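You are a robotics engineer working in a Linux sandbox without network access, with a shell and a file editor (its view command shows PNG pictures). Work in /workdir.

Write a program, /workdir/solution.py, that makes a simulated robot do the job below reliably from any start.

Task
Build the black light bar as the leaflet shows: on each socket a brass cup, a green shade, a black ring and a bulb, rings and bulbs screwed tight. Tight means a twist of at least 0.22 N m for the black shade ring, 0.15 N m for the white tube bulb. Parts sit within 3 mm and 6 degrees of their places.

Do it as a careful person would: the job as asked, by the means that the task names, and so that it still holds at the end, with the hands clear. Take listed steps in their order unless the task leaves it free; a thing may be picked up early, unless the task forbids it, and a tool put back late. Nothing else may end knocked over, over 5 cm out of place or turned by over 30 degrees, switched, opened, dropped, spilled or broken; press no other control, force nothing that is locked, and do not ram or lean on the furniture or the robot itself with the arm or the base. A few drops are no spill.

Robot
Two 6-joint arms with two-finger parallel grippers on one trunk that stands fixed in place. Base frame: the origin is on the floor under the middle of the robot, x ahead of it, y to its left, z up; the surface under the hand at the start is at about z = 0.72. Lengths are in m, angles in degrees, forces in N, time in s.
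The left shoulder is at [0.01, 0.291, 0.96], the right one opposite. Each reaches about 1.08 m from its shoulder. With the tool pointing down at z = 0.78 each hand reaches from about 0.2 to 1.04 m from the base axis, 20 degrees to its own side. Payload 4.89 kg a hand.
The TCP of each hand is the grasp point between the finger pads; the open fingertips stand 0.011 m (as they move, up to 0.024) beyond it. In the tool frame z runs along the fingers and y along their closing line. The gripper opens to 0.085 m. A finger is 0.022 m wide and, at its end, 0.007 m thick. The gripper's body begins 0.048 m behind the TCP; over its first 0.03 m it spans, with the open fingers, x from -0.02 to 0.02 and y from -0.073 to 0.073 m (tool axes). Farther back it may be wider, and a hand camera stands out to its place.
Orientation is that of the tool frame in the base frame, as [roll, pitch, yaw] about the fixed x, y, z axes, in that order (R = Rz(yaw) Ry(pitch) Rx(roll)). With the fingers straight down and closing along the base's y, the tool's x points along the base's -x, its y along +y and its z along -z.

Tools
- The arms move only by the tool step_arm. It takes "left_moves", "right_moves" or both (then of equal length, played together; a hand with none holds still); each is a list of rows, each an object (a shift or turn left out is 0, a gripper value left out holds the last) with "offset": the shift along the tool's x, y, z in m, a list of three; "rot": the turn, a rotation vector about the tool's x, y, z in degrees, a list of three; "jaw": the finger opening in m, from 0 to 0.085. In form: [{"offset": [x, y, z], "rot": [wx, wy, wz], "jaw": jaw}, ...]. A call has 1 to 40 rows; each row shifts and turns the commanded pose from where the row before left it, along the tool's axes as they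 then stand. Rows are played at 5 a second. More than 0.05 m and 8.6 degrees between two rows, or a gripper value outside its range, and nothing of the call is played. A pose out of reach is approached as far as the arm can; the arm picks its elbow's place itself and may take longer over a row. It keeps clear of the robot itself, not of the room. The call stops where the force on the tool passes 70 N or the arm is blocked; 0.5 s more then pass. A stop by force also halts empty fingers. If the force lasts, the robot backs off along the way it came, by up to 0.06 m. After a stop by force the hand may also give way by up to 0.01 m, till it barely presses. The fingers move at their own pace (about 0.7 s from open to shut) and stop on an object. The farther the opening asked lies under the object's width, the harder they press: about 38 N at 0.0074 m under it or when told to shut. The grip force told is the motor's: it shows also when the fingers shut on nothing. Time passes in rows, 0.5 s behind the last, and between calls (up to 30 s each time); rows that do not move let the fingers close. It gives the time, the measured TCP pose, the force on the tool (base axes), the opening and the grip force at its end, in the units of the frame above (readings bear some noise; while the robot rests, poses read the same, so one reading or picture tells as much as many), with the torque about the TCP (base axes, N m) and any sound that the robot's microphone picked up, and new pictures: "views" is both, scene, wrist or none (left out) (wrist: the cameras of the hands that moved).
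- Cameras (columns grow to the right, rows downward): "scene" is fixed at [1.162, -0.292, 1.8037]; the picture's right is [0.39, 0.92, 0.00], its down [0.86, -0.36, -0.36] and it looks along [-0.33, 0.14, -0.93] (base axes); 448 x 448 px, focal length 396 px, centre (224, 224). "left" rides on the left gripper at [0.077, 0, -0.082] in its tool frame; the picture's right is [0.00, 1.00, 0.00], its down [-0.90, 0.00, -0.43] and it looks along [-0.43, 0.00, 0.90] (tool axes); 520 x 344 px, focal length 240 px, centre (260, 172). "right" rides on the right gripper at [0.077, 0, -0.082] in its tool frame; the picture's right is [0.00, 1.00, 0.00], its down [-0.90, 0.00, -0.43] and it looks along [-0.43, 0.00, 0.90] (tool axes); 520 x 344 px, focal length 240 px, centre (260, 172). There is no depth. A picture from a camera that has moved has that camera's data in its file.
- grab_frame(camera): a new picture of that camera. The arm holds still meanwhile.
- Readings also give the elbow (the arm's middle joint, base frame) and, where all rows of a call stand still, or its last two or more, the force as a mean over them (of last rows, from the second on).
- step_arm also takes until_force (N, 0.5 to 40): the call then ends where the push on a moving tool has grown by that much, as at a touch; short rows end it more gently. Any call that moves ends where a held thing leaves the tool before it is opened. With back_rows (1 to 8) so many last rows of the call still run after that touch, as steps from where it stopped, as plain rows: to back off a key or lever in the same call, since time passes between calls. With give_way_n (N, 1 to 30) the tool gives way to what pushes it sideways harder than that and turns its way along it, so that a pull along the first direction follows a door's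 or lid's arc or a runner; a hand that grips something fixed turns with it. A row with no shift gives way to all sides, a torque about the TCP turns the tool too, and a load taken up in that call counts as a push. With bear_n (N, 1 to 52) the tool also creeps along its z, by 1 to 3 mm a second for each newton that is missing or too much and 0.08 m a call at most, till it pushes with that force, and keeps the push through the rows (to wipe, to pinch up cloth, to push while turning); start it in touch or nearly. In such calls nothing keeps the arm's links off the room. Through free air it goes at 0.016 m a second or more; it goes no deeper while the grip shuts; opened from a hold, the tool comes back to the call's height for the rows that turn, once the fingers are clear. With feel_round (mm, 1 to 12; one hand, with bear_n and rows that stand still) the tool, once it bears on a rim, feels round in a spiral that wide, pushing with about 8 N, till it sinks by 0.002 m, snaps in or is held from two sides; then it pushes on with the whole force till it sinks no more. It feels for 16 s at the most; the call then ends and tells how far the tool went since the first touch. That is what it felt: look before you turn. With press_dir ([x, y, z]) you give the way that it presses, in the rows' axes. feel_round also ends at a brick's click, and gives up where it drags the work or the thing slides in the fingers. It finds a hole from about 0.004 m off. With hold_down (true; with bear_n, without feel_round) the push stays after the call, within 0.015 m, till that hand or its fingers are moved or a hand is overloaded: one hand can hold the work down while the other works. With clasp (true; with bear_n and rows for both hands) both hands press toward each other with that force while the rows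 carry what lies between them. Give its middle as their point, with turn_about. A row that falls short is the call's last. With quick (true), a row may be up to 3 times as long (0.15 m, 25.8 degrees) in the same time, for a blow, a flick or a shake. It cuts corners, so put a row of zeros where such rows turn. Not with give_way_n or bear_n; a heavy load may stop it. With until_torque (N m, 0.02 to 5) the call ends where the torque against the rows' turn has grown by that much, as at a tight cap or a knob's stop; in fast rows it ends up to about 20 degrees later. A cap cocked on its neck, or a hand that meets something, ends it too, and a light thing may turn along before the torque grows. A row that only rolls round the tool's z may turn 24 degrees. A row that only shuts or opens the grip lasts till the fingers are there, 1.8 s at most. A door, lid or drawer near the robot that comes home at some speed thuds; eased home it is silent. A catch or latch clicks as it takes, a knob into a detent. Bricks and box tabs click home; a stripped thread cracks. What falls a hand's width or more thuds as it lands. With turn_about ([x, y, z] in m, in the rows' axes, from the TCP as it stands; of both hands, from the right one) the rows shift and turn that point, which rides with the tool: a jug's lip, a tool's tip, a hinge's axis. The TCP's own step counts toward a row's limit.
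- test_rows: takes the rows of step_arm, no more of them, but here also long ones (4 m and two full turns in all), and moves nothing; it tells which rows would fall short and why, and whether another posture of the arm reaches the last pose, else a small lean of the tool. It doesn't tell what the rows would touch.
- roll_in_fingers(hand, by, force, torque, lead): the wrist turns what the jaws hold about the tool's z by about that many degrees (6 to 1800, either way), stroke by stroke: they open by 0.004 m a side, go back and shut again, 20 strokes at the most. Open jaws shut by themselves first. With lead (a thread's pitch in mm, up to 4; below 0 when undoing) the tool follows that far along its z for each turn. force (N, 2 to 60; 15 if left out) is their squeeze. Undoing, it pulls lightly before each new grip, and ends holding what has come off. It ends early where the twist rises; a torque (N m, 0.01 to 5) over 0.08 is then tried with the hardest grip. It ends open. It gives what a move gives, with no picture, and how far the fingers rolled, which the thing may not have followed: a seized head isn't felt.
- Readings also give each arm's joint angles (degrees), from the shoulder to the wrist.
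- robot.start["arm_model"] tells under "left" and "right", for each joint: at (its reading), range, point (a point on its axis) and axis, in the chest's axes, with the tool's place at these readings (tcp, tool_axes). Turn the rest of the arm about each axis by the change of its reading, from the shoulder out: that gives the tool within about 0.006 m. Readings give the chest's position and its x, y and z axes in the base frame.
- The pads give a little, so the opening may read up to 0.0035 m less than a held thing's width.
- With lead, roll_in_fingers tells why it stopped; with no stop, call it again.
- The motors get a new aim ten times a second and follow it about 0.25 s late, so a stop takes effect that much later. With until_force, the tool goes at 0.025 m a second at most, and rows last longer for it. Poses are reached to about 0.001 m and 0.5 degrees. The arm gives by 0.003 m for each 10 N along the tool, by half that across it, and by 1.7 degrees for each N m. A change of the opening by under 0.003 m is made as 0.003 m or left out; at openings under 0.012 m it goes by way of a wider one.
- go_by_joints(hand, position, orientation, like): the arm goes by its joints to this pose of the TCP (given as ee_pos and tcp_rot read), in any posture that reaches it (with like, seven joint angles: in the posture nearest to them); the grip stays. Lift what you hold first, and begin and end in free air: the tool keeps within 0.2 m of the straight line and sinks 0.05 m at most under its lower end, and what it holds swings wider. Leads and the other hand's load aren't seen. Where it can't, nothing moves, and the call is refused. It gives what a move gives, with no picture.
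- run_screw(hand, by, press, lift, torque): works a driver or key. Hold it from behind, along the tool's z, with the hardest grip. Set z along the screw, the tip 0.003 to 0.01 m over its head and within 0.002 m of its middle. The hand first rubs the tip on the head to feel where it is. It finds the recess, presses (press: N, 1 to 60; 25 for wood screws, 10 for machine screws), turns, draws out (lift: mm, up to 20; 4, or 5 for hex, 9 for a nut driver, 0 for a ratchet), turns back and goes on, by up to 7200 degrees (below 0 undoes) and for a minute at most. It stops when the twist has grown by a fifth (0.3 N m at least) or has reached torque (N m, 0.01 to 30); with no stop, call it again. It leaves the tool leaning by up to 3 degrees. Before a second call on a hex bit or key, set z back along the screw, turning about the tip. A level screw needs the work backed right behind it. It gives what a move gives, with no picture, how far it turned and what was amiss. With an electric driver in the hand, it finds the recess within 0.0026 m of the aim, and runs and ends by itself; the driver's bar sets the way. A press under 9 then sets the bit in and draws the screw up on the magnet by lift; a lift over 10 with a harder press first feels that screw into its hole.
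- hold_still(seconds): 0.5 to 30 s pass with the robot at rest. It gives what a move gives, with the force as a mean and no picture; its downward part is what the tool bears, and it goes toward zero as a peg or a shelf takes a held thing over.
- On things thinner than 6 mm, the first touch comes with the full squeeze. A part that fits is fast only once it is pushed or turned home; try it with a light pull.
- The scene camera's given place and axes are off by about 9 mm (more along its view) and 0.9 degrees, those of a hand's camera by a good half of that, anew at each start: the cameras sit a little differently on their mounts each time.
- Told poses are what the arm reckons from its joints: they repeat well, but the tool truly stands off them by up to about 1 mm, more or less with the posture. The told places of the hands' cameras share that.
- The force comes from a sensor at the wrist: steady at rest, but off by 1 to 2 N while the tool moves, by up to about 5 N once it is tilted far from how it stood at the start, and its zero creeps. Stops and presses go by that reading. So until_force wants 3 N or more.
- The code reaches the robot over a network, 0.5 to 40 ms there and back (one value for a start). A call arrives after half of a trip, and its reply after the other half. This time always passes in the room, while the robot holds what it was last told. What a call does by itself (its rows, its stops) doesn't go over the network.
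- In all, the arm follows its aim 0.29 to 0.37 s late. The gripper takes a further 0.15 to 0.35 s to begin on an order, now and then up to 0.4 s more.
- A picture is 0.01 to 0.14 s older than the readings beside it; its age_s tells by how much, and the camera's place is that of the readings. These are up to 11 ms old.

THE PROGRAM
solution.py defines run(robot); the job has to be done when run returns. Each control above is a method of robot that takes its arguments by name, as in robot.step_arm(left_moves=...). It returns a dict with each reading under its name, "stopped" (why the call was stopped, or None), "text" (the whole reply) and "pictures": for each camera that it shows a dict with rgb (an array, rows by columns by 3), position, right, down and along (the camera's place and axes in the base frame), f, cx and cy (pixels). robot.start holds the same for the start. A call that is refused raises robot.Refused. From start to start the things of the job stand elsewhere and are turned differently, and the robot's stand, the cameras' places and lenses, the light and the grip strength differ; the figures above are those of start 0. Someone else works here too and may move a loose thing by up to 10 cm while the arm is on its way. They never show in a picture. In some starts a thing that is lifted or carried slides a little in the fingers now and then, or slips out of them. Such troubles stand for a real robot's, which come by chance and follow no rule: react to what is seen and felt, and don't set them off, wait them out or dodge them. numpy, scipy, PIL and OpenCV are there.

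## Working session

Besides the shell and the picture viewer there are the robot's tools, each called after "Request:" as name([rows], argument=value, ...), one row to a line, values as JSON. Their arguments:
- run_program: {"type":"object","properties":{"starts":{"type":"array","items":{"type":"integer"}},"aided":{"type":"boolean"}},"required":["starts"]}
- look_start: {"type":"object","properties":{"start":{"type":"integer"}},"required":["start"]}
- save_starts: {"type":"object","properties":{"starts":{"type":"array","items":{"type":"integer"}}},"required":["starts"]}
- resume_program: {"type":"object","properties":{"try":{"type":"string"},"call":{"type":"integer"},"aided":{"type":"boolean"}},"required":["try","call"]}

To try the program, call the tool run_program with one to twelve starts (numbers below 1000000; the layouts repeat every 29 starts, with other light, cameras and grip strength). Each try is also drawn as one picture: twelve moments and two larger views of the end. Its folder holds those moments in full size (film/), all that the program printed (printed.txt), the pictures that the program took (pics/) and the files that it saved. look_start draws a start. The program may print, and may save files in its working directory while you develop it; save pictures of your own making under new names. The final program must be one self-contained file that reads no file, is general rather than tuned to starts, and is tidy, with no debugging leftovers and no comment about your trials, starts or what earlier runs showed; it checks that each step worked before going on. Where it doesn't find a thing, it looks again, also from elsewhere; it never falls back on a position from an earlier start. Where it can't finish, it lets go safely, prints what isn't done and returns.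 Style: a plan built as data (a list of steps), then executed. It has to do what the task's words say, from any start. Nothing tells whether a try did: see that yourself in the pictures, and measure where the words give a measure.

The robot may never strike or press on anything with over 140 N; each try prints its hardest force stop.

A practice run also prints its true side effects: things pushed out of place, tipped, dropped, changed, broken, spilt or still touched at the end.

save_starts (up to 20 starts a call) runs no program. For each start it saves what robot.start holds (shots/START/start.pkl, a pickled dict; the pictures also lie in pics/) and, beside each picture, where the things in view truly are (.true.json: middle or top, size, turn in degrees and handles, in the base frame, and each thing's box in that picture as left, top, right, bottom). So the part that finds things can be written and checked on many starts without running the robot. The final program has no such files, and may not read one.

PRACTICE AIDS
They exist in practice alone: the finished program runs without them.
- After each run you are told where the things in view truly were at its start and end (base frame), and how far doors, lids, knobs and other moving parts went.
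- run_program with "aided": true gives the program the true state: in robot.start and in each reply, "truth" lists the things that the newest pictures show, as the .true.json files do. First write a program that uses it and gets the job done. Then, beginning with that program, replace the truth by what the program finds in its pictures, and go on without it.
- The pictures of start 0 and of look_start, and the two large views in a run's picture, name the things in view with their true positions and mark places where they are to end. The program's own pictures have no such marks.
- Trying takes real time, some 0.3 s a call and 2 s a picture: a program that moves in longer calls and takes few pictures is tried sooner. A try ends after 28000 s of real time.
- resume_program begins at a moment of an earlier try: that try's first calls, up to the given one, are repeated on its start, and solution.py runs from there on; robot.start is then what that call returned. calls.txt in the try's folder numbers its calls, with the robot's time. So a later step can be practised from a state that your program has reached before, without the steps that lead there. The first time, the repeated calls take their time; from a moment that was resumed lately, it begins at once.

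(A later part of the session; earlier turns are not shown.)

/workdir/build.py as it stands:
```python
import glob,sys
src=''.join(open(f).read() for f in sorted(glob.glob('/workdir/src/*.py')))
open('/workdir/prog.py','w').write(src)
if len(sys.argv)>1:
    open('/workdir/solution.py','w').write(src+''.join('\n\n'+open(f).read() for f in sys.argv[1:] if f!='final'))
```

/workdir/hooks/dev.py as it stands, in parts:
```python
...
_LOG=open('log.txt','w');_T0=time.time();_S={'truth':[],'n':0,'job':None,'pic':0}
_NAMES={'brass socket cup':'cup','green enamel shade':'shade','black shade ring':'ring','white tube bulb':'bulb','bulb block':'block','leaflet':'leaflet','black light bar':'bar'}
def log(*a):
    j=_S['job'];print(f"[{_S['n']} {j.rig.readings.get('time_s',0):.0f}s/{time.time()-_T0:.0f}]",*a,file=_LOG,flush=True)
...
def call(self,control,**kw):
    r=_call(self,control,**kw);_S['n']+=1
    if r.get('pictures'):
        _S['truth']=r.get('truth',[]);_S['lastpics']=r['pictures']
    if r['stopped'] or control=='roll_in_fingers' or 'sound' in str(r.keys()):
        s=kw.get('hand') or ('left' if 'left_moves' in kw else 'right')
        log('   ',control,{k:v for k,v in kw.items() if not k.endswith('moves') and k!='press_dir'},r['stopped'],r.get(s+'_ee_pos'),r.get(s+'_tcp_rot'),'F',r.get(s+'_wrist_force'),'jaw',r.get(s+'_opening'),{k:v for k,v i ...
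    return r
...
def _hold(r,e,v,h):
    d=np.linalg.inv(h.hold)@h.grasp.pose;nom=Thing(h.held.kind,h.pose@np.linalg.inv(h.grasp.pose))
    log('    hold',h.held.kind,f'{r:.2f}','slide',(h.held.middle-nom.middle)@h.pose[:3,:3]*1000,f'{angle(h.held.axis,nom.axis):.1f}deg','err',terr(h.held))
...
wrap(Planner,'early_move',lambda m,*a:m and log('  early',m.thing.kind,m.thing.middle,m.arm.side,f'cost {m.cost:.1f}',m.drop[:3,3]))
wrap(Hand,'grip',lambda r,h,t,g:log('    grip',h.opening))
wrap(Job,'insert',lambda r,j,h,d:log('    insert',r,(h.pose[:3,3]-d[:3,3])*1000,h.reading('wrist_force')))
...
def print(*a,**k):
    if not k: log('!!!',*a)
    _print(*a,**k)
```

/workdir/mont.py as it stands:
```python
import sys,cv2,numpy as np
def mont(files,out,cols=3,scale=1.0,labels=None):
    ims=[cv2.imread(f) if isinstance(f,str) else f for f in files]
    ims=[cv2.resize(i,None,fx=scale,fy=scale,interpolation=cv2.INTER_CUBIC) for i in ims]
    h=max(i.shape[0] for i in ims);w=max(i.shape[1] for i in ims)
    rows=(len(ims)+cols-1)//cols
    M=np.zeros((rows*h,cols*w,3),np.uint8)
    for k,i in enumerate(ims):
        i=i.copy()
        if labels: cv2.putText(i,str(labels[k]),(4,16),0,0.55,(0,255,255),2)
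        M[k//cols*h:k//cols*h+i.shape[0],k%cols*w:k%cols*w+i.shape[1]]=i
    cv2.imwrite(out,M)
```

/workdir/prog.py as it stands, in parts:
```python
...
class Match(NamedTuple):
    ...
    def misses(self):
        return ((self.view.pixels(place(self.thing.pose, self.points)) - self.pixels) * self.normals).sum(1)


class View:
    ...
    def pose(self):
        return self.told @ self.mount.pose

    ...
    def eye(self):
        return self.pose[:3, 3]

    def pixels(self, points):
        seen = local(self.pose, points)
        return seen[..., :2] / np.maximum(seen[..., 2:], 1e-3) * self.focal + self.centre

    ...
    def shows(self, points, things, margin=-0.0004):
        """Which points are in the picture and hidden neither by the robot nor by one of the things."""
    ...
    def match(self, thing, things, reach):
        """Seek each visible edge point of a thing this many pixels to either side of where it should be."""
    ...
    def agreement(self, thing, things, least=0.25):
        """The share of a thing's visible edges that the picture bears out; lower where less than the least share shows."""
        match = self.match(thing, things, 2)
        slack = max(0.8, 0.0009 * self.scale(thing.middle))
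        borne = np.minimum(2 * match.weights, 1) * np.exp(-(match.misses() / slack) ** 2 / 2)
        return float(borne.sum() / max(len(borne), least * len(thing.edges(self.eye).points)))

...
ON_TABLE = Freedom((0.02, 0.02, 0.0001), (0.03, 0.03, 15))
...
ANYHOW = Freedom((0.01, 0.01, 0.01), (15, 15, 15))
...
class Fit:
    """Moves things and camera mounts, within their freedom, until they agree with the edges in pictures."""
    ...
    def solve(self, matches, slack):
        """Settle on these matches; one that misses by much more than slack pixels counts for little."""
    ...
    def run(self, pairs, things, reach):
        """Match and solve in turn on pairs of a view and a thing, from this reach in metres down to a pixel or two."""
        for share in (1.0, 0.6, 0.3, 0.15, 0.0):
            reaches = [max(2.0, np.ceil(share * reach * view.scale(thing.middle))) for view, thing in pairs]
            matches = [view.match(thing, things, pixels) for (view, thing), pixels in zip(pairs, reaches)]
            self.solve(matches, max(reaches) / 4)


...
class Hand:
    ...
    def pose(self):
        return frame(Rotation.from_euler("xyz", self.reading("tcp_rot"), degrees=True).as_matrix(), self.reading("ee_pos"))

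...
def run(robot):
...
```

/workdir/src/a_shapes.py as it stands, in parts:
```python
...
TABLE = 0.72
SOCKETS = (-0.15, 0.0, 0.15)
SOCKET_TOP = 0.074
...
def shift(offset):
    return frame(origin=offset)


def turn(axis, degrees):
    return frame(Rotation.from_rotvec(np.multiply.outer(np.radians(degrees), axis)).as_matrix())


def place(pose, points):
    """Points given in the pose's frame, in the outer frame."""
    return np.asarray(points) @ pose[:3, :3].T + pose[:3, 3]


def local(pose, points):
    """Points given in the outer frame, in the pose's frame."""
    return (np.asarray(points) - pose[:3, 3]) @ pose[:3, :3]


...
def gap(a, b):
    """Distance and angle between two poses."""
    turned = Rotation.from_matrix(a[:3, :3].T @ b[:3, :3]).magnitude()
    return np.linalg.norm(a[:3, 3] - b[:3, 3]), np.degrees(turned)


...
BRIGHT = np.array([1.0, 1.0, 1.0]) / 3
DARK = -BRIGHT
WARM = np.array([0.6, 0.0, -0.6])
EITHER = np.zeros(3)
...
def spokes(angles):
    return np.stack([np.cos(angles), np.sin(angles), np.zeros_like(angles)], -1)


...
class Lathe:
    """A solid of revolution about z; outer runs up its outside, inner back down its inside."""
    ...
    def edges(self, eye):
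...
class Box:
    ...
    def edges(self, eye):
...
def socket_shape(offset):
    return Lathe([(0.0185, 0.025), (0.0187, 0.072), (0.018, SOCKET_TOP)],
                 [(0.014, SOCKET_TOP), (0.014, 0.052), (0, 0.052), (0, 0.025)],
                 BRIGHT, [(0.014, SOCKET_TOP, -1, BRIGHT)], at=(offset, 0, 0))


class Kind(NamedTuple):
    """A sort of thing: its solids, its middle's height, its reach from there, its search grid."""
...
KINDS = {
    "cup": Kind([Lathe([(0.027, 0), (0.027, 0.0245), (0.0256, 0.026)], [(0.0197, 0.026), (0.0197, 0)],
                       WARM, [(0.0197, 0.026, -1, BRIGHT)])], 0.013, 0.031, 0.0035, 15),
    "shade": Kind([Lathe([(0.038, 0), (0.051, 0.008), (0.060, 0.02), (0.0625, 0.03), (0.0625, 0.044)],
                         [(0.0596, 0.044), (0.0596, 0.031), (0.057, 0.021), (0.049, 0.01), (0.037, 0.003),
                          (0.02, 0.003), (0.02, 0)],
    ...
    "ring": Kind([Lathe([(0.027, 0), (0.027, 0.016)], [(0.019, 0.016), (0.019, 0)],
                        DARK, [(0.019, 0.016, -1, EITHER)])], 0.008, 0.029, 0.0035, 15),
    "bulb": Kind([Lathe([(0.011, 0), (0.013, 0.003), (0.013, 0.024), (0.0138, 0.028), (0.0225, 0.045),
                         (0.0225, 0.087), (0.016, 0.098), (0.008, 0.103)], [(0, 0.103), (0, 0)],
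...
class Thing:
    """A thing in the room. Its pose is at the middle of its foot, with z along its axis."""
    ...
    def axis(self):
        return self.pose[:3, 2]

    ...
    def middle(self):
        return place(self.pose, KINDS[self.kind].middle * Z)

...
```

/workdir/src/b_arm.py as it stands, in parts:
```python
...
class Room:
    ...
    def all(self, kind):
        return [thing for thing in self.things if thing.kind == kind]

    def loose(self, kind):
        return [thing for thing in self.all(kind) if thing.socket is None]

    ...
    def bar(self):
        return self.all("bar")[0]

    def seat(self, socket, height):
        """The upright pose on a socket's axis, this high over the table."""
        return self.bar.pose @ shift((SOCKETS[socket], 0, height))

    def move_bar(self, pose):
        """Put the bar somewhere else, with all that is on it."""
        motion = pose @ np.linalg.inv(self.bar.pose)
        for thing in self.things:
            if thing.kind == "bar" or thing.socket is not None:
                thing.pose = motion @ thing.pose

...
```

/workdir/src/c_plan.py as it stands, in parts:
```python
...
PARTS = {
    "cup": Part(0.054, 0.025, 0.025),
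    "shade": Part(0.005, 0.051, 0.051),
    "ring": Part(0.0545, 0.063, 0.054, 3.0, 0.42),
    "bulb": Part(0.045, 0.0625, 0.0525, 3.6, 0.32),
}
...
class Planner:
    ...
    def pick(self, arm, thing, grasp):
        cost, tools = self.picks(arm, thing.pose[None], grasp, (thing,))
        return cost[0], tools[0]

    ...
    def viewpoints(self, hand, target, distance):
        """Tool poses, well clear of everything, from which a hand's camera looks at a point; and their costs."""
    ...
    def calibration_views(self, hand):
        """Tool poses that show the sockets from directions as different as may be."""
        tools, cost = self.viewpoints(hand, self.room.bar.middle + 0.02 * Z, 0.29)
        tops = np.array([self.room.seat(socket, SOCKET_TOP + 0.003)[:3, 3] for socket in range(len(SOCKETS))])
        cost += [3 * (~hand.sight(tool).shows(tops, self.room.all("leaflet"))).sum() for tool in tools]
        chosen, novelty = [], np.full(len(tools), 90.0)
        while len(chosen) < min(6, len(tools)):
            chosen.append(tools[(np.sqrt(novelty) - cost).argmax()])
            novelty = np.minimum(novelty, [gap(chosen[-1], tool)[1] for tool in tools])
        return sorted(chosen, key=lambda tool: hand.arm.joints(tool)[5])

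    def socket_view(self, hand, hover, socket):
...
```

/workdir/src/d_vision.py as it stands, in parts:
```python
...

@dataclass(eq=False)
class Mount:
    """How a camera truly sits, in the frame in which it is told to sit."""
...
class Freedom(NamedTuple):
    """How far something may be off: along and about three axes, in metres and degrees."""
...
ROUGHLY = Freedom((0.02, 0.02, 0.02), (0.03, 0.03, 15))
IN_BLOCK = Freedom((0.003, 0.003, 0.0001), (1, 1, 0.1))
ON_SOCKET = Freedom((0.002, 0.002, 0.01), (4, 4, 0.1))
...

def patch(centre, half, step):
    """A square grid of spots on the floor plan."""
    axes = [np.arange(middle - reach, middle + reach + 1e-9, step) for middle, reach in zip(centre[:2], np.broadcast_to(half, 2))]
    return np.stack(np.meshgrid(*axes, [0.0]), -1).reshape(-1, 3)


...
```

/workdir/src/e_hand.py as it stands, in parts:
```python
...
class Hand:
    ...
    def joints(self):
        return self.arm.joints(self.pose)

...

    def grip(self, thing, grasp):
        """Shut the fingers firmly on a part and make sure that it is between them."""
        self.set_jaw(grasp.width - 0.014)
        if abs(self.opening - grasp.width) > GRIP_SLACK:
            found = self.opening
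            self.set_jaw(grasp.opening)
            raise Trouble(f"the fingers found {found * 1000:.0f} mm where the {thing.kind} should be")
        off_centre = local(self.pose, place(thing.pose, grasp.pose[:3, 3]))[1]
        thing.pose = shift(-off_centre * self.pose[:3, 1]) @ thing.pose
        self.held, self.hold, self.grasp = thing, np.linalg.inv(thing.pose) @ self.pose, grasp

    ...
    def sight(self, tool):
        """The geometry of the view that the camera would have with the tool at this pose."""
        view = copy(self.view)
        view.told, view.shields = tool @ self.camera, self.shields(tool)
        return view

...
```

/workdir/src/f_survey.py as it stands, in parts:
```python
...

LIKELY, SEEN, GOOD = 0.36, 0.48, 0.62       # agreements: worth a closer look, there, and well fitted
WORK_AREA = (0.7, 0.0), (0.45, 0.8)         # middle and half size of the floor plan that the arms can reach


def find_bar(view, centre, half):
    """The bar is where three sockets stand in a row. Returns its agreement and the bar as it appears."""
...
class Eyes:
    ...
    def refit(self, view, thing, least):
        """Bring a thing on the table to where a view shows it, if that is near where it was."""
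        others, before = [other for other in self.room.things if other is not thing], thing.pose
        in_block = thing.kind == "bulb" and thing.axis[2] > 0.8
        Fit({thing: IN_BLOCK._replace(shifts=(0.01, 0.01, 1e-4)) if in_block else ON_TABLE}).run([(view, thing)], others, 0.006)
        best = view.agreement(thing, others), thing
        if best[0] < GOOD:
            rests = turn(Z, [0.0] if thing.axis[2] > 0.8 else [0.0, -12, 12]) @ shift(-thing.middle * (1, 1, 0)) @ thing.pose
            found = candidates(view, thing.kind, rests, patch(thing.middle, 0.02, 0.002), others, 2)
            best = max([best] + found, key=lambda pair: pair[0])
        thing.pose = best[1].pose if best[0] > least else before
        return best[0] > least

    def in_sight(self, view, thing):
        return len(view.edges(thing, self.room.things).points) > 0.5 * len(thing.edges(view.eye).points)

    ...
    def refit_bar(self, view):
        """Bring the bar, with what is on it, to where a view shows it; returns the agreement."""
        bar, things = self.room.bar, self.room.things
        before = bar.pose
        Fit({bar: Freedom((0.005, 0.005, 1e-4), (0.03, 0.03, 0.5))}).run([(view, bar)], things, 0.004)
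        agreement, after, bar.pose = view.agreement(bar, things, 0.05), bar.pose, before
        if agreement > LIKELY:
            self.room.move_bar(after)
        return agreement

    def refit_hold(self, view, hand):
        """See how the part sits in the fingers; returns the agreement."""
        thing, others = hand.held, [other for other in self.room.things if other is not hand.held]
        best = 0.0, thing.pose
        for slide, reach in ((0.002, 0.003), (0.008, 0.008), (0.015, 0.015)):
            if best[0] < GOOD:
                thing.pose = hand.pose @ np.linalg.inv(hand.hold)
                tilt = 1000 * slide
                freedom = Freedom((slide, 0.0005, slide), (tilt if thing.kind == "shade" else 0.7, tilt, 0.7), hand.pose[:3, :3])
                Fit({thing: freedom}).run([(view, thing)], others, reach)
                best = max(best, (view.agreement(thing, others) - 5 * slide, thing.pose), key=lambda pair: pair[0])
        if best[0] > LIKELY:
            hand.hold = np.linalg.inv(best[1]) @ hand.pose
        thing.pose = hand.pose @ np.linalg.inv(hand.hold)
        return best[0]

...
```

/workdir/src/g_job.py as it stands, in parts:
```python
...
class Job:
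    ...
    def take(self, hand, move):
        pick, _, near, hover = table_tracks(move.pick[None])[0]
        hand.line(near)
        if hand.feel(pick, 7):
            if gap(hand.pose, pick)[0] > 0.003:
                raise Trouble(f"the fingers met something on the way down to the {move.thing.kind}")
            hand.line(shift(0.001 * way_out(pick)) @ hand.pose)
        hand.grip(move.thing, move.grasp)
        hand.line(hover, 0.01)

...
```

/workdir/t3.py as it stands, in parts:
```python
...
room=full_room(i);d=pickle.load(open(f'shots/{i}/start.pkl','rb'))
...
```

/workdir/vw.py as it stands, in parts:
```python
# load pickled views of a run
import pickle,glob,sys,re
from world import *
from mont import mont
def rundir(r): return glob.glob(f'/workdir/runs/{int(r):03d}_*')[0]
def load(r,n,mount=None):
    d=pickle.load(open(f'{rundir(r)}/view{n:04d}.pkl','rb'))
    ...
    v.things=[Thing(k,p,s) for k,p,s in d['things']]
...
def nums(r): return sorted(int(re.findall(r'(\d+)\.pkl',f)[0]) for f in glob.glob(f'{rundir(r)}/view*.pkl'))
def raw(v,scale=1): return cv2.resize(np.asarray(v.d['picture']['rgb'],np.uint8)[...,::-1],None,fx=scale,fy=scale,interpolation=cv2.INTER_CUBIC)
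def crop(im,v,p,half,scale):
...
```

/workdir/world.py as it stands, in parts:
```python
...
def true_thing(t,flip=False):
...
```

View /workdir/v/a.png

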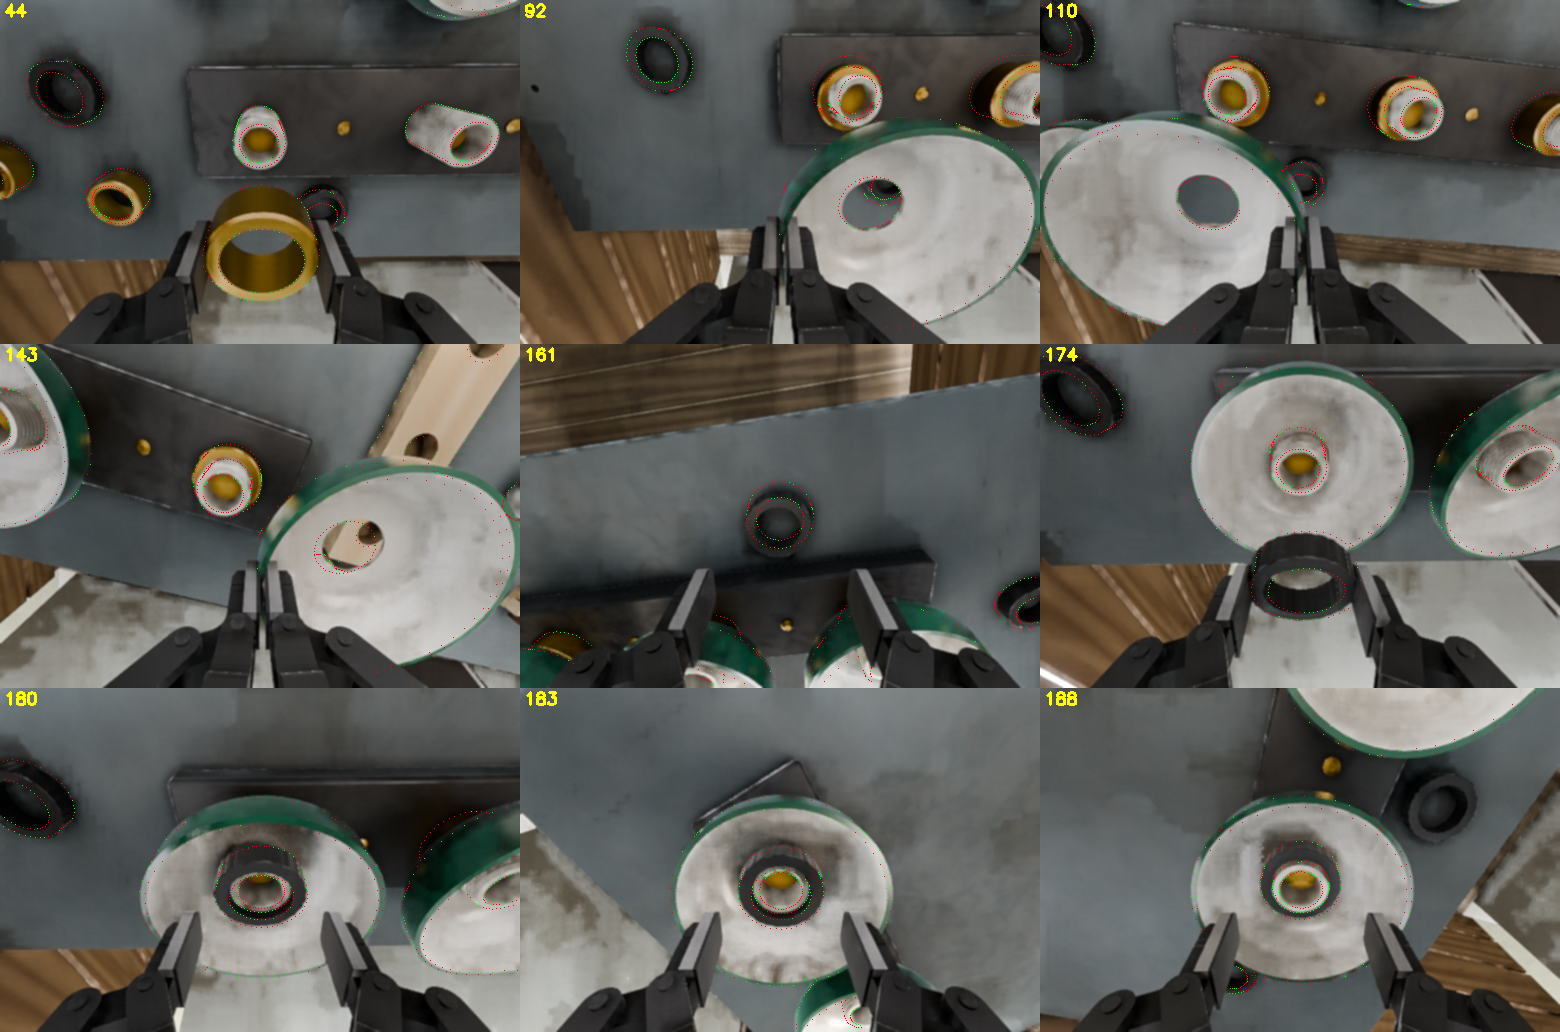

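```bash
cd /workdir && cat > t5.py <<'EOF'
from vw import *
def zoom(v,t,things,half,sc,gain=1):
    im=np.clip(raw(v,sc).astype(float)*gain,0,255).astype(np.uint8);im0=im.copy()
    m=v.match(t,things,2);good=(m.weights>.3)&(abs(m.misses())<1)
    for p,g in zip((v.pixels(place(t.pose,m.points))+.5)*sc,good): cv2.circle(im,(int(p[0]),int(p[1])),1,(0,255,0) if g else (0,0,255),-1)
    return crop(im,v,t.middle,half,sc)
if __name__=='__main__':
    ims=[]
    v=load(16,161);t=Thing('ring',shift((.897,-.19,.72)));Fit({t:ON_TABLE}).run([(v,t)],[],.003);print(t.middle,v.agreement(t,[]));ims.append(zoom(v,t,[],50,5,2))
    v=load(16,168);t=Thing('ring',shift((.548,-.522,.72)));Fit({t:ON_TABLE}).run([(v,t)],[],.003);print(t.middle,v.agreement(t,[]));ims.append(zoom(v,t,[],50,5,2))
    v=load(16,192);t=Thing('ring',shift((.77,-.432,.72)));Fit({t:ON_TABLE}).run([(v,t)],[],.003);print(t.middle,v.agreement(t,[]));ims.append(zoom(v,t,[],50,5,2))
    v=load(16,44);t=v.things[v.d['hands'][1][3]];Fit({t:ANYHOW}).run([(v,t)],[],.003);print(t.middle,v.agreement(t,[]));ims.append(zoom(v,t,[],62,4))
    v=load(16,174);t=v.things[v.d['hands'][1][3]];Fit({t:ANYHOW}).run([(v,t)],[],.003);print(t.middle,v.agreement(t,[]));ims.append(zoom(v,t,[],62,4,1.5))
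    v=load(16,44);t=Thing('socket',shift((.8,-.26,.72)));Fit({t:ON_TABLE}).run([(v,t)],[],.003);print(t.middle,v.agreement(t,[]));ims.append(zoom(v,t,[],50,5))
    mont(ims,'v/a.png',3)
EOF
OMP_NUM_THREADS=1 python3 t5.py
```

```text
[ 0.8972 -0.1903  0.728 ] 0.5439305166995105
[ 0.5479 -0.5208  0.728 ] 0.8761435574377114
[ 0.769  -0.4316  0.728 ] 0.6538646055028138
[ 0.8307 -0.2597  0.8586] 0.8926181145350376
[ 0.8304 -0.2596  0.8551] 0.8393773856095266
[ 0.7989 -0.2588  0.77  ] 0.7356010694139213
```

View /workdir/v/a.png

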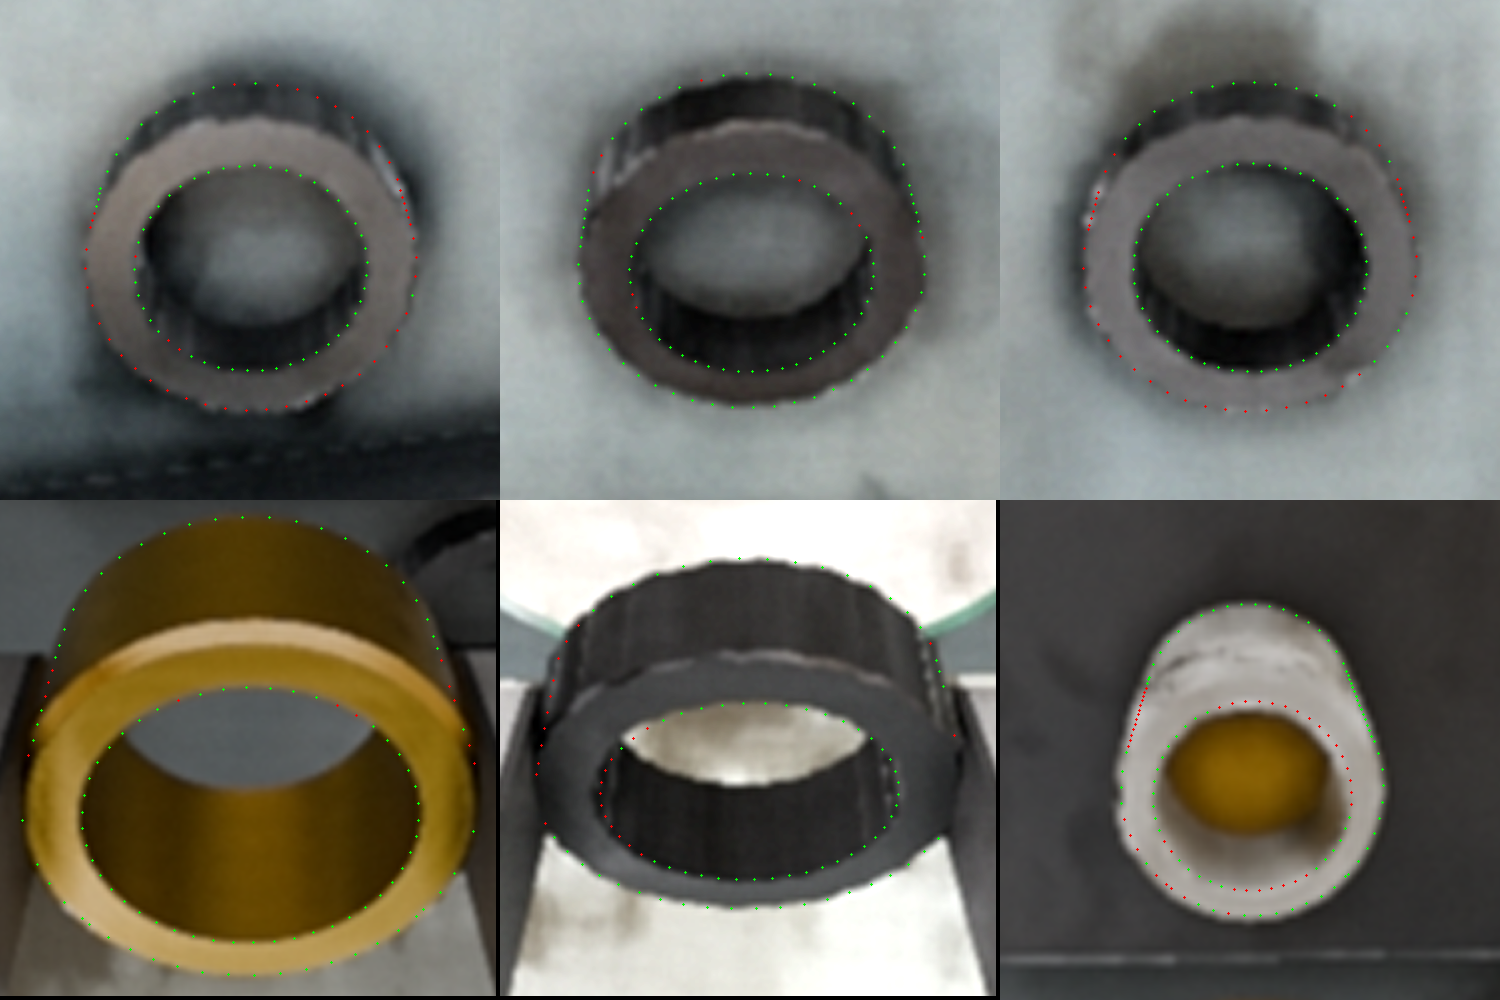

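```bash
cd /workdir && python3 - <<'EOF'
import re
p='src/a_shapes.py';s=open(p).read()
s=s.replace('''    "cup": Kind([Lathe([(0.027, 0), (0.027, 0.0245), (0.0256, 0.026)], [(0.0197, 0.026), (0.0197, 0)],
                       WARM, [(0.0197, 0.026, -1, BRIGHT)])], 0.013, 0.031, 0.0035, 15),''','''    "cup": Kind([Lathe([(0.027, 0), (0.027, 0.024), (0.025, 0.026)], [(0.0197, 0.026), (0.0197, 0)],
                       WARM, [(0.0197, 0.026, -1, EITHER), (0.0197, 0, -1, WARM)])], 0.013, 0.031, 0.0035, 15),''')
s=s.replace('''                        DARK, [(0.019, 0.016, -1, EITHER)])], 0.008, 0.029, 0.0035, 15),''','''                        DARK, [(0.027, 0.016, 1, EITHER), (0.019, 0.016, -1, EITHER), (0.019, 0, -1, DARK)])],
                 0.008, 0.029, 0.0035, 15),''')
open(p,'w').write(s)
EOF
python3 build.py
cat > dims.py <<'EOF'
# joint fit of mounts, poses and model dimensions over the hand views of runs
from vw import *
import collections
def group(t,p):
    k='socket' if t.kind=='bar' else t.kind
    q=p.copy()
    if t.kind=='bar': q[:,0]-=np.array(SOCKETS)[np.abs(q[:,:1]-SOCKETS).argmin(1)]
    r=np.hypot(q[:,0],q[:,1]);z=q[:,2];sol=KINDS[k].solids[0]
    V={(round(a,4),round(b,4)) for a,b in sol.outer}|{(round(np.hypot(*c[0][0,:2]),4),round(c[0][0,2],4)) for c in sol.circles}
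    keys=[]
    for a,b in zip(r.round(4),z.round(4)):
        keys.append((k,float(a),float(b)) if (a,b) in V else (k,'side',float(sol.outer[np.searchsorted(sol.outer[:,1],b)-1,1])))
    return keys,np.c_[q[:,:2]/r[:,None],0*r]
rows=[];cols={}
def col(key,sig):
    if key not in cols: cols[key]=(len(cols),sig)
    return cols[key][0]
for r in sys.argv[1:]:
    ns=nums(r);allv=[load(r,n) for n in ns];hv=[v for v in allv if v.rgb.shape[1]==520 and v.d['truth']]
    def side(v): return int(np.argmin([np.linalg.norm(h[1][:3,3]-v.told[:3,3]) for h in v.d['hands']]))
    mounts={}
    for v in hv: mounts[side(v)]=v.mount
    barT=[x for v in allv for x in v.d['truth'] if x['name']=='black light bar']
    for v in hv:
        v.mount=mounts[side(v)];s=side(v)
        if not v.things: continue
        things=[];b=v.things[0];c=np.round(b.middle[:2],2);b.pose=shift((*c,TABLE))@turn(Z,90*np.round(np.degrees(np.arctan2(*b.pose[1::-1,0]))/90));things=[b];b.id=('bar',0)
        for x in v.d['truth']:
            t=true_thing(x)
            if t and t.kind in PARTS and (x['tilt']<3 or t.kind=='bulb' and x['tilt']>85 and x['centre'][2]<.745):
                t.id=(t.kind,*x['centre']);t.held=t.middle[2]>.83 and np.linalg.norm(t.middle-v.d['hands'][s][1][:3,3])<.08 and v.d['hands'][s][3];things.append(t)
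        for t in things:
            if t.kind!='bar' and t.pose[2,3]>.73 and not t.held: continue
            if t.kind=='bar' and any(abs(o.pose[2,3]-.745)<.003 for o in things[1:] if o.kind=='cup'): continue
            if np.linalg.norm(t.middle-v.eye)>.45 or len(v.edges(t,things).points)<40: continue
            p0=t.pose;Fit({t:ANYHOW if getattr(t,'held',0) else ON_TABLE}).run([(v,t)],things,.003)
            m=v.match(t,things,2);ok=v.agreement(t,things)>.5
            if getattr(t,'held',0): p0=shift(place(p0,KINDS[t.kind].middle*Z)-t.middle)@t.pose
            w=m.weights/(1+(m.misses()/.8)**2);t.pose=p0
            if not ok: continue
            P=place(t.pose,m.points);seen=local(v.pose,P)
            pull=np.c_[m.normals,-(m.normals*seen[:,:2]).sum(1)/seen[:,2]]*v.focal/seen[:,2:];pw=pull@v.pose[:3,:3].T
            keys,rad=group(t,m.points);e=m.misses();rad=rad@t.pose[:3,:3].T
            for i in range(len(P)):
                if w[i]<.2: continue
                d={}
                for j in range(3):
                    d[col((r,'mt',s,j),.006)]=-pull[i,j];d[col((r,'mr',s,j),.01)]=np.cross(seen[i],-pull[i])[j]
                    d[col((r,'arm',s,j),.0007)]=pw[i,j];d[col((r,'vt',v.n,j),.0002)]=pw[i,j]
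                    d[col((r,'obj',t.id,j),.0003 if j<2 or getattr(t,'held',0) else .00003)]=pw[i,j]
                    if getattr(t,'held',0) or (j==2 and t.kind=='bulb'): d[col((r,'rot',t.id,j),.02)]=np.cross(P[i]-t.middle,pw[i])[j]
                d[col(('R',*keys[i]),.001)]=pw[i]@rad[i]
                if keys[i][1]!='side': d[col(('H',*keys[i]),.0005)]=pw[i]@t.axis
                d[col(('px',keys[i][0]),.05)]=1
                rows.append((d,e[i],w[i]))
import scipy.sparse as sp
sig=np.array([s for _,s in cols.values()])
A=sp.csr_matrix(([x for d,_,_ in rows for x in d.values()],([i for i,(d,_,_) in enumerate(rows) for _ in d],[c for d,_,_ in rows for c in d])),shape=(len(rows),len(cols)))@sp.diags(sig)
e=np.array([x[1] for x in rows]);w=np.array([x[2] for x in rows])
H=(A.T@sp.diags(w)@A).toarray()+np.eye(len(cols));x=np.linalg.solve(H,-A.T@(w*e));sd=np.sqrt(np.diag(np.linalg.inv(H)))*sig
print(len(rows),np.sqrt(np.average(e**2,weights=w)),np.sqrt(np.average((e+A@x)**2,weights=w)));x=x*sig
for k,(i,_) in sorted(cols.items(),key=lambda kv:str(kv[0][1:])):
    if k[0]=='R': h=cols.get(('H',*k[1:]));print(k[1:],f'dR {x[i]*1e3:.2f}±{sd[i]*1e3:.2f}',f'dH {x[h[0]]*1e3:.2f}±{sd[h[0]]*1e3:.2f}' if h else '')
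    if k[0]=='px': print(k,round(x[i],2))
for r in sys.argv[1:]:
  for s in (0,1):
    for n,f in (('mt',1e3),('mr',57.3),('arm',1e3)):
        if (r,n,s,0) in cols: print(r,n,s,np.round([x[cols[r,n,s,j][0]]*f for j in range(3)],2))
EOF
OMP_NUM_THREADS=1 python3 dims.py 16
```

```text
9859 1.8707577555640407 0.5067916904373508
('cup', 'side', 0.0) dR -0.22±0.10 
('cup', 'side', 0.024) dR 0.55±0.33 
('cup', 0.0197, -0.0) dR 0.19±0.23 dH 0.03±0.33
('cup', 0.0197, 0.026) dR -0.02±0.06 dH -0.05±0.17
('cup', 0.025, 0.026) dR 0.43±0.50 dH -0.06±0.39
('cup', 0.027, 0.0) dR -0.35±0.14 dH 0.65±0.29
('cup', 0.027, 0.024) dR -0.00±0.14 dH 0.30±0.26
('px', 'cup') 0.04
('ring', 'side', 0.0) dR 0.21±0.10 
('ring', 0.019, -0.0) dR 0.29±0.14 dH 0.21±0.22
('ring', 0.019, 0.016) dR 0.22±0.05 dH -0.22±0.15
('ring', 0.027, -0.0) dR 0.13±0.10 dH 0.47±0.22
('ring', 0.027, 0.016) dR 0.07±0.05 dH -0.62±0.15
('px', 'ring') 0.06
('shade', 'side', 0.008) dR 0.76±0.24 
('shade', 'side', 0.02) dR 0.23±0.12 
('shade', 'side', 0.03) dR 0.06±0.09 
('shade', 0.02, 0.002) dR 0.10±0.05 dH 0.53±0.16
('shade', 0.051, 0.008) dR 1.09±0.52 dH -0.28±0.47
('shade', 0.0596, 0.044) dR 0.38±0.06 dH -0.16±0.16
('shade', 0.06, 0.02) dR 0.29±0.21 dH -0.05±0.41
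('shade', 0.0625, 0.03) dR 0.17±0.11 dH -0.50±0.47
('shade', 0.0625, 0.044) dR 0.04±0.09 dH -0.58±0.18
('px', 'shade') 0.29
('socket', 'side', 0.025) dR 0.49±0.14 
('socket', 'side', 0.072) dR 0.02±0.24 
('socket', 0.014, 0.074) dR -0.26±0.08 dH -0.04±0.19
('socket', 0.018, 0.074) dR -0.03±0.24 dH 0.08±0.35
('socket', 0.0185, 0.025) dR 0.42±0.21 dH 0.04±0.43
('socket', 0.0187, 0.072) dR -0.02±0.15 dH 0.01±0.46
('px', 'socket') 0.02
16 mt 0 [ 2.82 -1.79 -7.4 ]
16 mr 0 [0.4  0.06 0.45]
16 arm 0 [ 0.62 -0.04 -0.7 ]
16 mt 1 [-0.37  0.18  0.26]
16 mr 1 [ 0.01  0.06 -0.56]
16 arm 1 [ 0.1   0.47 -0.34]
```

```bash
cd /workdir && python3 - <<'EOF'
def sub(p,a,b):
    s=open(p).read();assert s.count(a)==1,(p,a,s.count(a));open(p,'w').write(s.replace(a,b))
A='src/a_shapes.py'
sub(A,'''    return Lathe([(0.0185, 0.025), (0.0187, 0.072), (0.018, SOCKET_TOP)],
                 [(0.014, SOCKET_TOP), (0.014, 0.052), (0, 0.052), (0, 0.025)],
                 BRIGHT, [(0.014, SOCKET_TOP, -1, BRIGHT)], at=(offset, 0, 0))''','''    return Lathe([(0.019, 0.025), (0.0188, 0.072), (0.018, SOCKET_TOP)],
                 [(0.0138, SOCKET_TOP), (0.0138, 0.052), (0, 0.052), (0, 0.025)],
                 BRIGHT, [(0.0138, SOCKET_TOP, -1, BRIGHT)], at=(offset, 0, 0))''')
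s=open(A).read();i=s.index('    "cup": Kind(');j=s.index('    "bulb": Kind(')
s=s[:i]+'''    "cup": Kind([Lathe([(0.0267, 0.0006), (0.0268, 0.0243), (0.0253, 0.026)], [(0.0197, 0.026), (0.0197, 0)],
                       WARM, [(0.0197, 0.026, -1, EITHER), (0.0198, 0, -1, WARM)])], 0.013, 0.031, 0.0035, 15),
    "shade": Kind([Lathe([(0.038, 0), (0.052, 0.008), (0.0603, 0.02), (0.0626, 0.03), (0.0625, 0.0435)],
                         [(0.06, 0.044), (0.06, 0.031), (0.057, 0.021), (0.049, 0.01), (0.037, 0.003),
                          (0.02, 0.003), (0.02, 0)],
                         EITHER, [(0.06, 0.044, 1, BRIGHT), (0.0201, 0.0025, -1, BRIGHT)])], 0.022, 0.067, 0.007, 15),
    "ring": Kind([Lathe([(0.0272, 0.0005), (0.0272, 0.0154)], [(0.0192, 0.016), (0.0192, 0)],
                        DARK, [(0.0271, 0.0154, 1, EITHER), (0.0192, 0.0158, -1, EITHER), (0.0193, 0.0002, -1, DARK)])],
                 0.008, 0.029, 0.0035, 15),
'''+s[j:]
open(A,'w').write(s)
sub('src/e_hand.py','def grip(self, thing, grasp):','def grip(self, thing, grasp, pick):')
sub('src/e_hand.py','''        off_centre = local(self.pose, place(thing.pose, grasp.pose[:3, 3]))[1]
''','''        off_centre = local(self.pose, pick[:3, 3])[1]
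''')
sub('src/g_job.py','hand.grip(move.thing, move.grasp)','hand.grip(move.thing, move.grasp, pick)')
sub('hooks/dev.py',"lambda r,h,t,g:log('    grip',h.opening)","lambda r,h,t,g,p:(log('    grip',h.opening),_S.update(hold0=h.hold))")
sub('hooks/dev.py',"d=np.linalg.inv(h.hold)@h.grasp.pose;nom=Thing(h.held.kind,h.pose@np.linalg.inv(h.grasp.pose))","nom=Thing(h.held.kind,h.pose@np.linalg.inv(_S['hold0']))")
sub('hooks/dev.py',"r['stopped'],r.get","(r['stopped'] or '')[:70].replace('the force on the tool changed by as much as was asked','TOUCH'),r.get")
sub('hooks/dev.py',"(r['stopped'] or '')[:70].replace('the force on the tool changed by as much as was asked','TOUCH')","(r['stopped'] or '').replace('the force on the tool changed by as much as was asked','TOUCH').split('; the commanded')[0]")
sub('src/c_plan.py','''        """Tool poses that show the sockets from directions as different as may be."""
        tools, cost = self.viewpoints(hand, self.room.bar.middle + 0.02 * Z, 0.29)
        tops = np.array([self.room.seat(socket, SOCKET_TOP + 0.003)[:3, 3] for socket in range(len(SOCKETS))])
        cost += [3 * (~hand.sight(tool).shows(tops, self.room.all("leaflet"))).sum() for tool in tools]
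        chosen, novelty = [], np.full(len(tools), 90.0)
        while len(chosen) < min(6, len(tools)):
            chosen.append(tools[(np.sqrt(novelty) - cost).argmax()])
            novelty = np.minimum(novelty, [gap(chosen[-1], tool)[1] for tool in tools])
        return sorted(chosen, key=lambda tool: hand.arm.joints(tool)[5])
''','''        """Tool poses that show the sockets from near and far, and from directions as different as may be."""
        tops = np.array([self.room.seat(socket, SOCKET_TOP + 0.003)[:3, 3] for socket in range(len(SOCKETS))])
        chosen = []
        for socket, distance in ((0, 0.2), (2, 0.2), (1, 0.2), (0, 0.32), (2, 0.32), (1, 0.32), (1, 0.26)):
            tools, cost = self.viewpoints(hand, tops[socket], distance)
            hidden = np.array([(~hand.sight(tool).shows(tops, self.room.all("leaflet"))).sum() for tool in tools])
            novelty = np.array([min([gap(other, tool)[1] for other in chosen] + [90]) for tool in tools])
            if (hidden < 2).any():
                chosen.append(tools[np.where(hidden < 2, np.sqrt(novelty) - cost - hidden, -np.inf).argmax()])
        return sorted(chosen, key=lambda tool: hand.arm.joints(tool)[5])
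''')
EOF
python3 build.py hooks/dev.py; cat t1.py t3.py | head -70
```

```text
from world import *
for i in range(29):
    room=full_room(i);d=pickle.load(open(f'shots/{i}/start.pkl','rb'));o=[]
    for a in room.arms:
        p=frame(Rotation.from_euler('xyz',d[a.side+'_tcp_rot'],degrees=True).as_matrix(),d[a.side+'_ee_pos'])
        up=shift(max(1.08-p[2,3],0)*Z)@p
        way=np.linspace(a.joints(up),a.PARKED,30)
        c,r,own=a.balls(way,hand_balls(.085))
        o.append((p[:3,3].round(2),np.round(d[a.side+'_tcp_rot']),round(a.tool(way)[:,2,3].min(),3),round(room.space(c,r).min(),3),round(abs(c[...,1]).max(),2)))
    print(i,*o)
from world import *
i=16
room=full_room(i);d=pickle.load(open(f'shots/{i}/start.pkl','rb'))
v=View(d['pictures']['scene'],Mount(np.eye(4)),arm_shields(room,d))
L=room.all('leaflet')[0];print(L.pose[:3,3],v.agreement(L,[]))
for p in v.search('leaflet',usual_rests('leaflet'),patch(*WORK_AREA,.016),8):
    t=Thing('leaflet',p);a0=v.agreement(t,[]);Fit({t:ON_TABLE}).run([(v,t)],[],.024);print(p[:3,3],np.degrees(np.arctan2(p[1,0],p[0,0])).round(),a0,t.pose[:3,3],v.agreement(t,[],.6))
Fit({L:ON_TABLE}).run([(v,L)],[],.024);print(L.pose[:3,3],v.agreement(L,[]))
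cv2.imwrite('v/a.png',draw(v,[L]))
```

```bash
cd /workdir && python3 - <<'EOF'
def sub(p,a,b):
    s=open(p).read();assert s.count(a)==1,(p,a,s.count(a));open(p,'w').write(s.replace(a,b))
sub('src/d_vision.py','''def patch(centre, half, step):''','''def locate(view, thing, others, freedom, motions, least=0.25):
    """Fit a thing from where it should be and, till it fits well, from after each of these motions.

    Returns the best agreement and its pose; the thing itself stays as it is."""
    best = 0.0, thing.pose
    for motion in [np.eye(4), *motions]:
        if best[0] < GOOD:
            trial = Thing(thing.kind, motion @ thing.pose)
            Fit({trial: freedom}).run([(view, trial)], others, 0.004)
            best = max(best, (view.agreement(trial, others, least), trial.pose), key=lambda pair: pair[0])
    return best


def nudges(*distances):
    """Level shifts to all sides by each of these distances."""
    return shift([way * distance for distance in distances
                  for way in spokes(np.linspace(0, 2 * np.pi, round(distance / 0.001), endpoint=False))])


def patch(centre, half, step):''')
sub('src/d_vision.py','''@dataclass(eq=False)
class Mount:''','''LIKELY, SEEN, GOOD = 0.36, 0.48, 0.62       # agreements: worth a closer look, there, and well fitted


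@dataclass(eq=False)
class Mount:''')
sub('src/f_survey.py','''LIKELY, SEEN, GOOD = 0.36, 0.48, 0.62       # agreements: worth a closer look, there, and well fitted
''','')
s=open('src/f_survey.py').read()
i=s.index('        others, before = [other for other in self.room.things if other is not thing], thing.pose');j=s.index('    def in_sight')
s=s[:i]+'''        in_block = thing.kind == "bulb" and thing.axis[2] > 0.8
        freedom = IN_BLOCK._replace(shifts=(0.01, 0.01, 1e-4)) if in_block else ON_TABLE
        agreement, pose = locate(view, thing, self.room.without(thing), freedom, nudges(0.006, 0.012))
        if agreement > least:
            thing.pose = pose
        return agreement > least

'''+s[j:]
i=s.index('        bar, things = self.room.bar, self.room.things\n        before');j=s.index('    def refit_hold')
s=s[:i]+'''        bar = self.room.bar
        agreement, pose = locate(view, bar, self.room.without(bar), NEARLY_FIXED, nudges(0.005), 0.05)
        if agreement > LIKELY:
            self.room.move_bar(pose)
        return agreement

'''+s[j:]
open('src/f_survey.py','w').write(s)
sub('src/d_vision.py','''IN_BLOCK = ''','''NEARLY_FIXED = Freedom((0.004, 0.004, 0.0001), (0.03, 0.03, 0.3))
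IN_BLOCK = ''')
sub('src/b_arm.py','''    def loose(self, kind):''','''    def without(self, thing):
        return [other for other in self.things if other is not thing]

    def loose(self, kind):''')
EOF
python3 build.py hooks/dev.py
```

```text
(no output)
```

Request:
run_program(starts=[0,3,6], aided=true)

```text
start 0: the program ran to its end; ended at 1360 s after 314 calls; force stops 0; side effects: none; picture: runs/017_start0/film.png
truly, at the start (base frame, m): brass socket cup middle [0.673, -0.494, 0.733], turned 115.0 degrees; green enamel shade middle [0.749, -0.262, 0.742], turned 91.0 degrees; brass socket cup middle [0.813, -0.388, 0.733], turned 60.0 degrees; green enamel shade middle [0.767, -0.106, 0.742], turned 93.0 degrees; brass socket cup middle [0.952, -0.549, 0.733], turned -45.0 degrees; green enamel shade middle [0.752, 0.042, 0.742], turned 89.0 degrees; black shade ring middle [0.806, -0.475, 0.728], turned -180.0 degrees; white tube bulb middle [0.763, 0.265, 0.742], turned 69.0 degrees; black shade ring middle [0.725, -0.391, 0.728], turned -107.0 degrees; white tube bulb middle [1.011, -0.039, 0.742], turned -67.0 degrees; black shade ring middle [0.978, -0.413, 0.728], turned -145.0 degrees; white tube bulb middle [0.976, 0.317, 0.742], turned -59.0 degrees; leaflet middle [0.546, -0.062, 0.853], turned 82.0 degrees; bulb block middle [0.83, 0.19, 0.732], turned 90.0 degrees
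truly, at the end (base frame, m): green enamel shade middle [0.9, -0.113, 0.793], turned 96.0 degrees; brass socket cup middle [0.899, -0.263, 0.758], turned 73.0 degrees; green enamel shade middle [0.899, -0.263, 0.793], turned 87.0 degrees; green enamel shade middle [0.9, 0.037, 0.793], turned 130.0 degrees; black shade ring middle [0.901, 0.037, 0.783], turned -3.0 degrees; white tube bulb middle [0.901, 0.037, 0.823], turned -142.0 degrees; black shade ring middle [0.899, -0.263, 0.782], turned -36.0 degrees; white tube bulb middle [0.9, -0.263, 0.823], turned 125.0 degrees; black shade ring middle [0.9, -0.113, 0.782], turned -144.0 degrees; white tube bulb middle [0.9, -0.113, 0.823], turned 77.0 degrees
The light bar is built.

start 3: the program ran to its end; ended at 926 s after 267 calls; force stops 0; side effects: none; picture: runs/017_start3/film.png
truly, at the start (base frame, m): brass socket cup middle [0.698, -0.383, 0.733], turned 91.0 degrees; green enamel shade middle [0.71, -0.267, 0.742], turned -6.0 degrees; brass socket cup middle [0.89, -0.4, 0.733], turned 99.0 degrees; green enamel shade middle [0.663, -0.109, 0.742], turned 94.0 degrees; brass socket cup middle [0.568, -0.415, 0.733], turned -105.0 degrees; green enamel shade middle [0.699, 0.038, 0.742], turned 90.0 degrees; black shade ring middle [0.918, -0.505, 0.728], turned -72.0 degrees; white tube bulb middle [0.923, 0.294, 0.742], turned 81.0 degrees; black shade ring middle [0.7, -0.497, 0.728], turned -4.0 degrees; white tube bulb middle [0.807, 0.164, 0.775], turned 95.0 degrees; black shade ring middle [0.787, -0.438, 0.728], turned 156.0 degrees; white tube bulb middle [0.759, 0.333, 0.742], turned 152.0 degrees; bulb block middle [0.807, 0.164, 0.732], turned 95.0 degrees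; leaflet middle [0.468, -0.153, 0.853], turned 90.0 degrees; black light bar middle [0.85, -0.11, 0.757], turned 90.0 degrees; walnut cup peg middle [0.666, 0.46, 0.759], turned 90.0 degrees
truly, at the end (base frame, m): brass socket cup middle [0.698, -0.383, 0.733], turned 91.0 degrees; green enamel shade middle [0.71, -0.267, 0.742], turned -6.0 degrees; brass socket cup middle [0.89, -0.4, 0.733], turned 99.0 degrees; green enamel shade middle [0.663, -0.109, 0.742], turned 94.0 degrees; brass socket cup middle [0.568, -0.415, 0.733], turned -105.0 degrees; green enamel shade middle [0.699, 0.038, 0.742], turned 90.0 degrees; black shade ring middle [0.918, -0.505, 0.728], turned -72.0 degrees; white tube bulb middle [0.923, 0.294, 0.742], turned 81.0 degrees; black shade ring middle [0.7, -0.497, 0.728], turned -4.0 degrees; white tube bulb middle [0.807, 0.164, 0.775], turned 95.0 degrees; black shade ring middle [0.787, -0.438, 0.728], turned 156.0 degrees; white tube bulb middle [0.759, 0.333, 0.742], turned 152.0 degrees; leaflet middle [0.468, -0.153, 0.853], turned 90.0 degrees; walnut cup peg middle [0.666, 0.46, 0.759], turned 90.0 degrees; walnut cup peg middle [0.666, 0.515, 0.759], turned 90.0 degrees; walnut cup peg middle [0.666, 0.57, 0.759], turned 90.0 degrees
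Trouble with 'calibrate the cameras': a bulb is nowhere to be seen.
Trouble with 'calibrate the cameras': a bulb is nowhere to be seen.
Trouble with 'calibrate the cameras': a bulb is nowhere to be seen.
Trouble with 'calibrate the cameras': a bulb is nowhere to be seen.
Trouble with 'calibrate the cameras': a bulb is nowhere to be seen.
Not done: calibrate the cameras; put a cup on socket 1; put a cup on socket 2; put a cup on socket 3; move the parts that the shades would shut in; put a shade on socket 1; put a shade on socket 2; put a shade on socket 3; put a ring on socket 1; screw the ring on socket 1 tight; put a ring on socket 2; screw the ring on socket 2 tight; put a ring on socket 3; screw the ring on socket 3 tight; put a bulb on socket 1; screw the bulb on socket 1 tight; put a bulb on socket 2; screw the bulb on socket 2 tight; put a bulb on socket 3; screw the bulb on socket 3 tight; move the hands clear.

start 6: the program ran to its end; ended at 1351 s after 309 calls; force stops 0; side effects: none; picture: runs/017_start6/film.png
truly, at the start (base frame, m): brass socket cup middle [0.579, 0.45, 0.733], turned -20.0 degrees; green enamel shade middle [0.66, 0.272, 0.742], turned -90.0 degrees; brass socket cup middle [0.45, 0.407, 0.733], turned -23.0 degrees; green enamel shade middle [0.691, 0.128, 0.742], turned -89.0 degrees; brass socket cup middle [0.414, 0.529, 0.733], turned 177.0 degrees; green enamel shade middle [0.657, -0.031, 0.742], turned -163.0 degrees; black shade ring middle [0.581, 0.542, 0.728], turned 57.0 degrees; white tube bulb middle [0.398, 0.025, 0.742], turned 63.0 degrees; black shade ring middle [0.812, 0.357, 0.728], turned 88.0 degrees; white tube bulb middle [0.505, -0.3, 0.742], turned 113.0 degrees; black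 shade ring middle [0.78, 0.445, 0.728], turned -100.0 degrees; white tube bulb middle [0.395, -0.098, 0.742], turned 8.0 degrees; bulb block middle [0.57, -0.19, 0.732], turned -90.0 degrees; black light bar middle [0.5, 0.11, 0.757], turned -90.0 degrees; leaflet middle [0.87, 0.043, 0.853], turned -90.0 degrees
truly, at the end (base frame, m): green enamel shade middle [0.498, -0.04, 0.793], turned -134.0 degrees; green enamel shade middle [0.5, 0.259, 0.793], turned -61.0 degrees; brass socket cup middle [0.499, -0.04, 0.758], turned 45.0 degrees; green enamel shade middle [0.499, 0.11, 0.793], turned -152.0 degrees; black shade ring middle [0.499, -0.04, 0.783], turned 23.0 degrees; white tube bulb middle [0.5, 0.26, 0.823], turned -28.0 degrees; black shade ring middle [0.5, 0.26, 0.782], turned 72.0 degrees; white tube bulb middle [0.5, 0.11, 0.824], turned -159.0 degrees; black shade ring middle [0.5, 0.11, 0.782], turned -175.0 degrees; white tube bulb middle [0.499, -0.04, 0.824], turned -150.0 degrees; short notched divider middle [0.485, -0.435, 0.748], turned -90.0 degrees; short notched divider middle [0.485, -0.475, 0.748], turned -90.0 degrees; long plain divider middle [0.485, -0.515, 0.748], turned -90.0 degrees; long notched divider middle [0.485, -0.555, 0.748], turned -90.0 degrees; divider rack middle [0.485, -0.515, 0.73], turned -90.0 degrees; long plain divider middle [0.485, -0.595, 0.748], turned -90.0 degrees
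The light bar is built.
```

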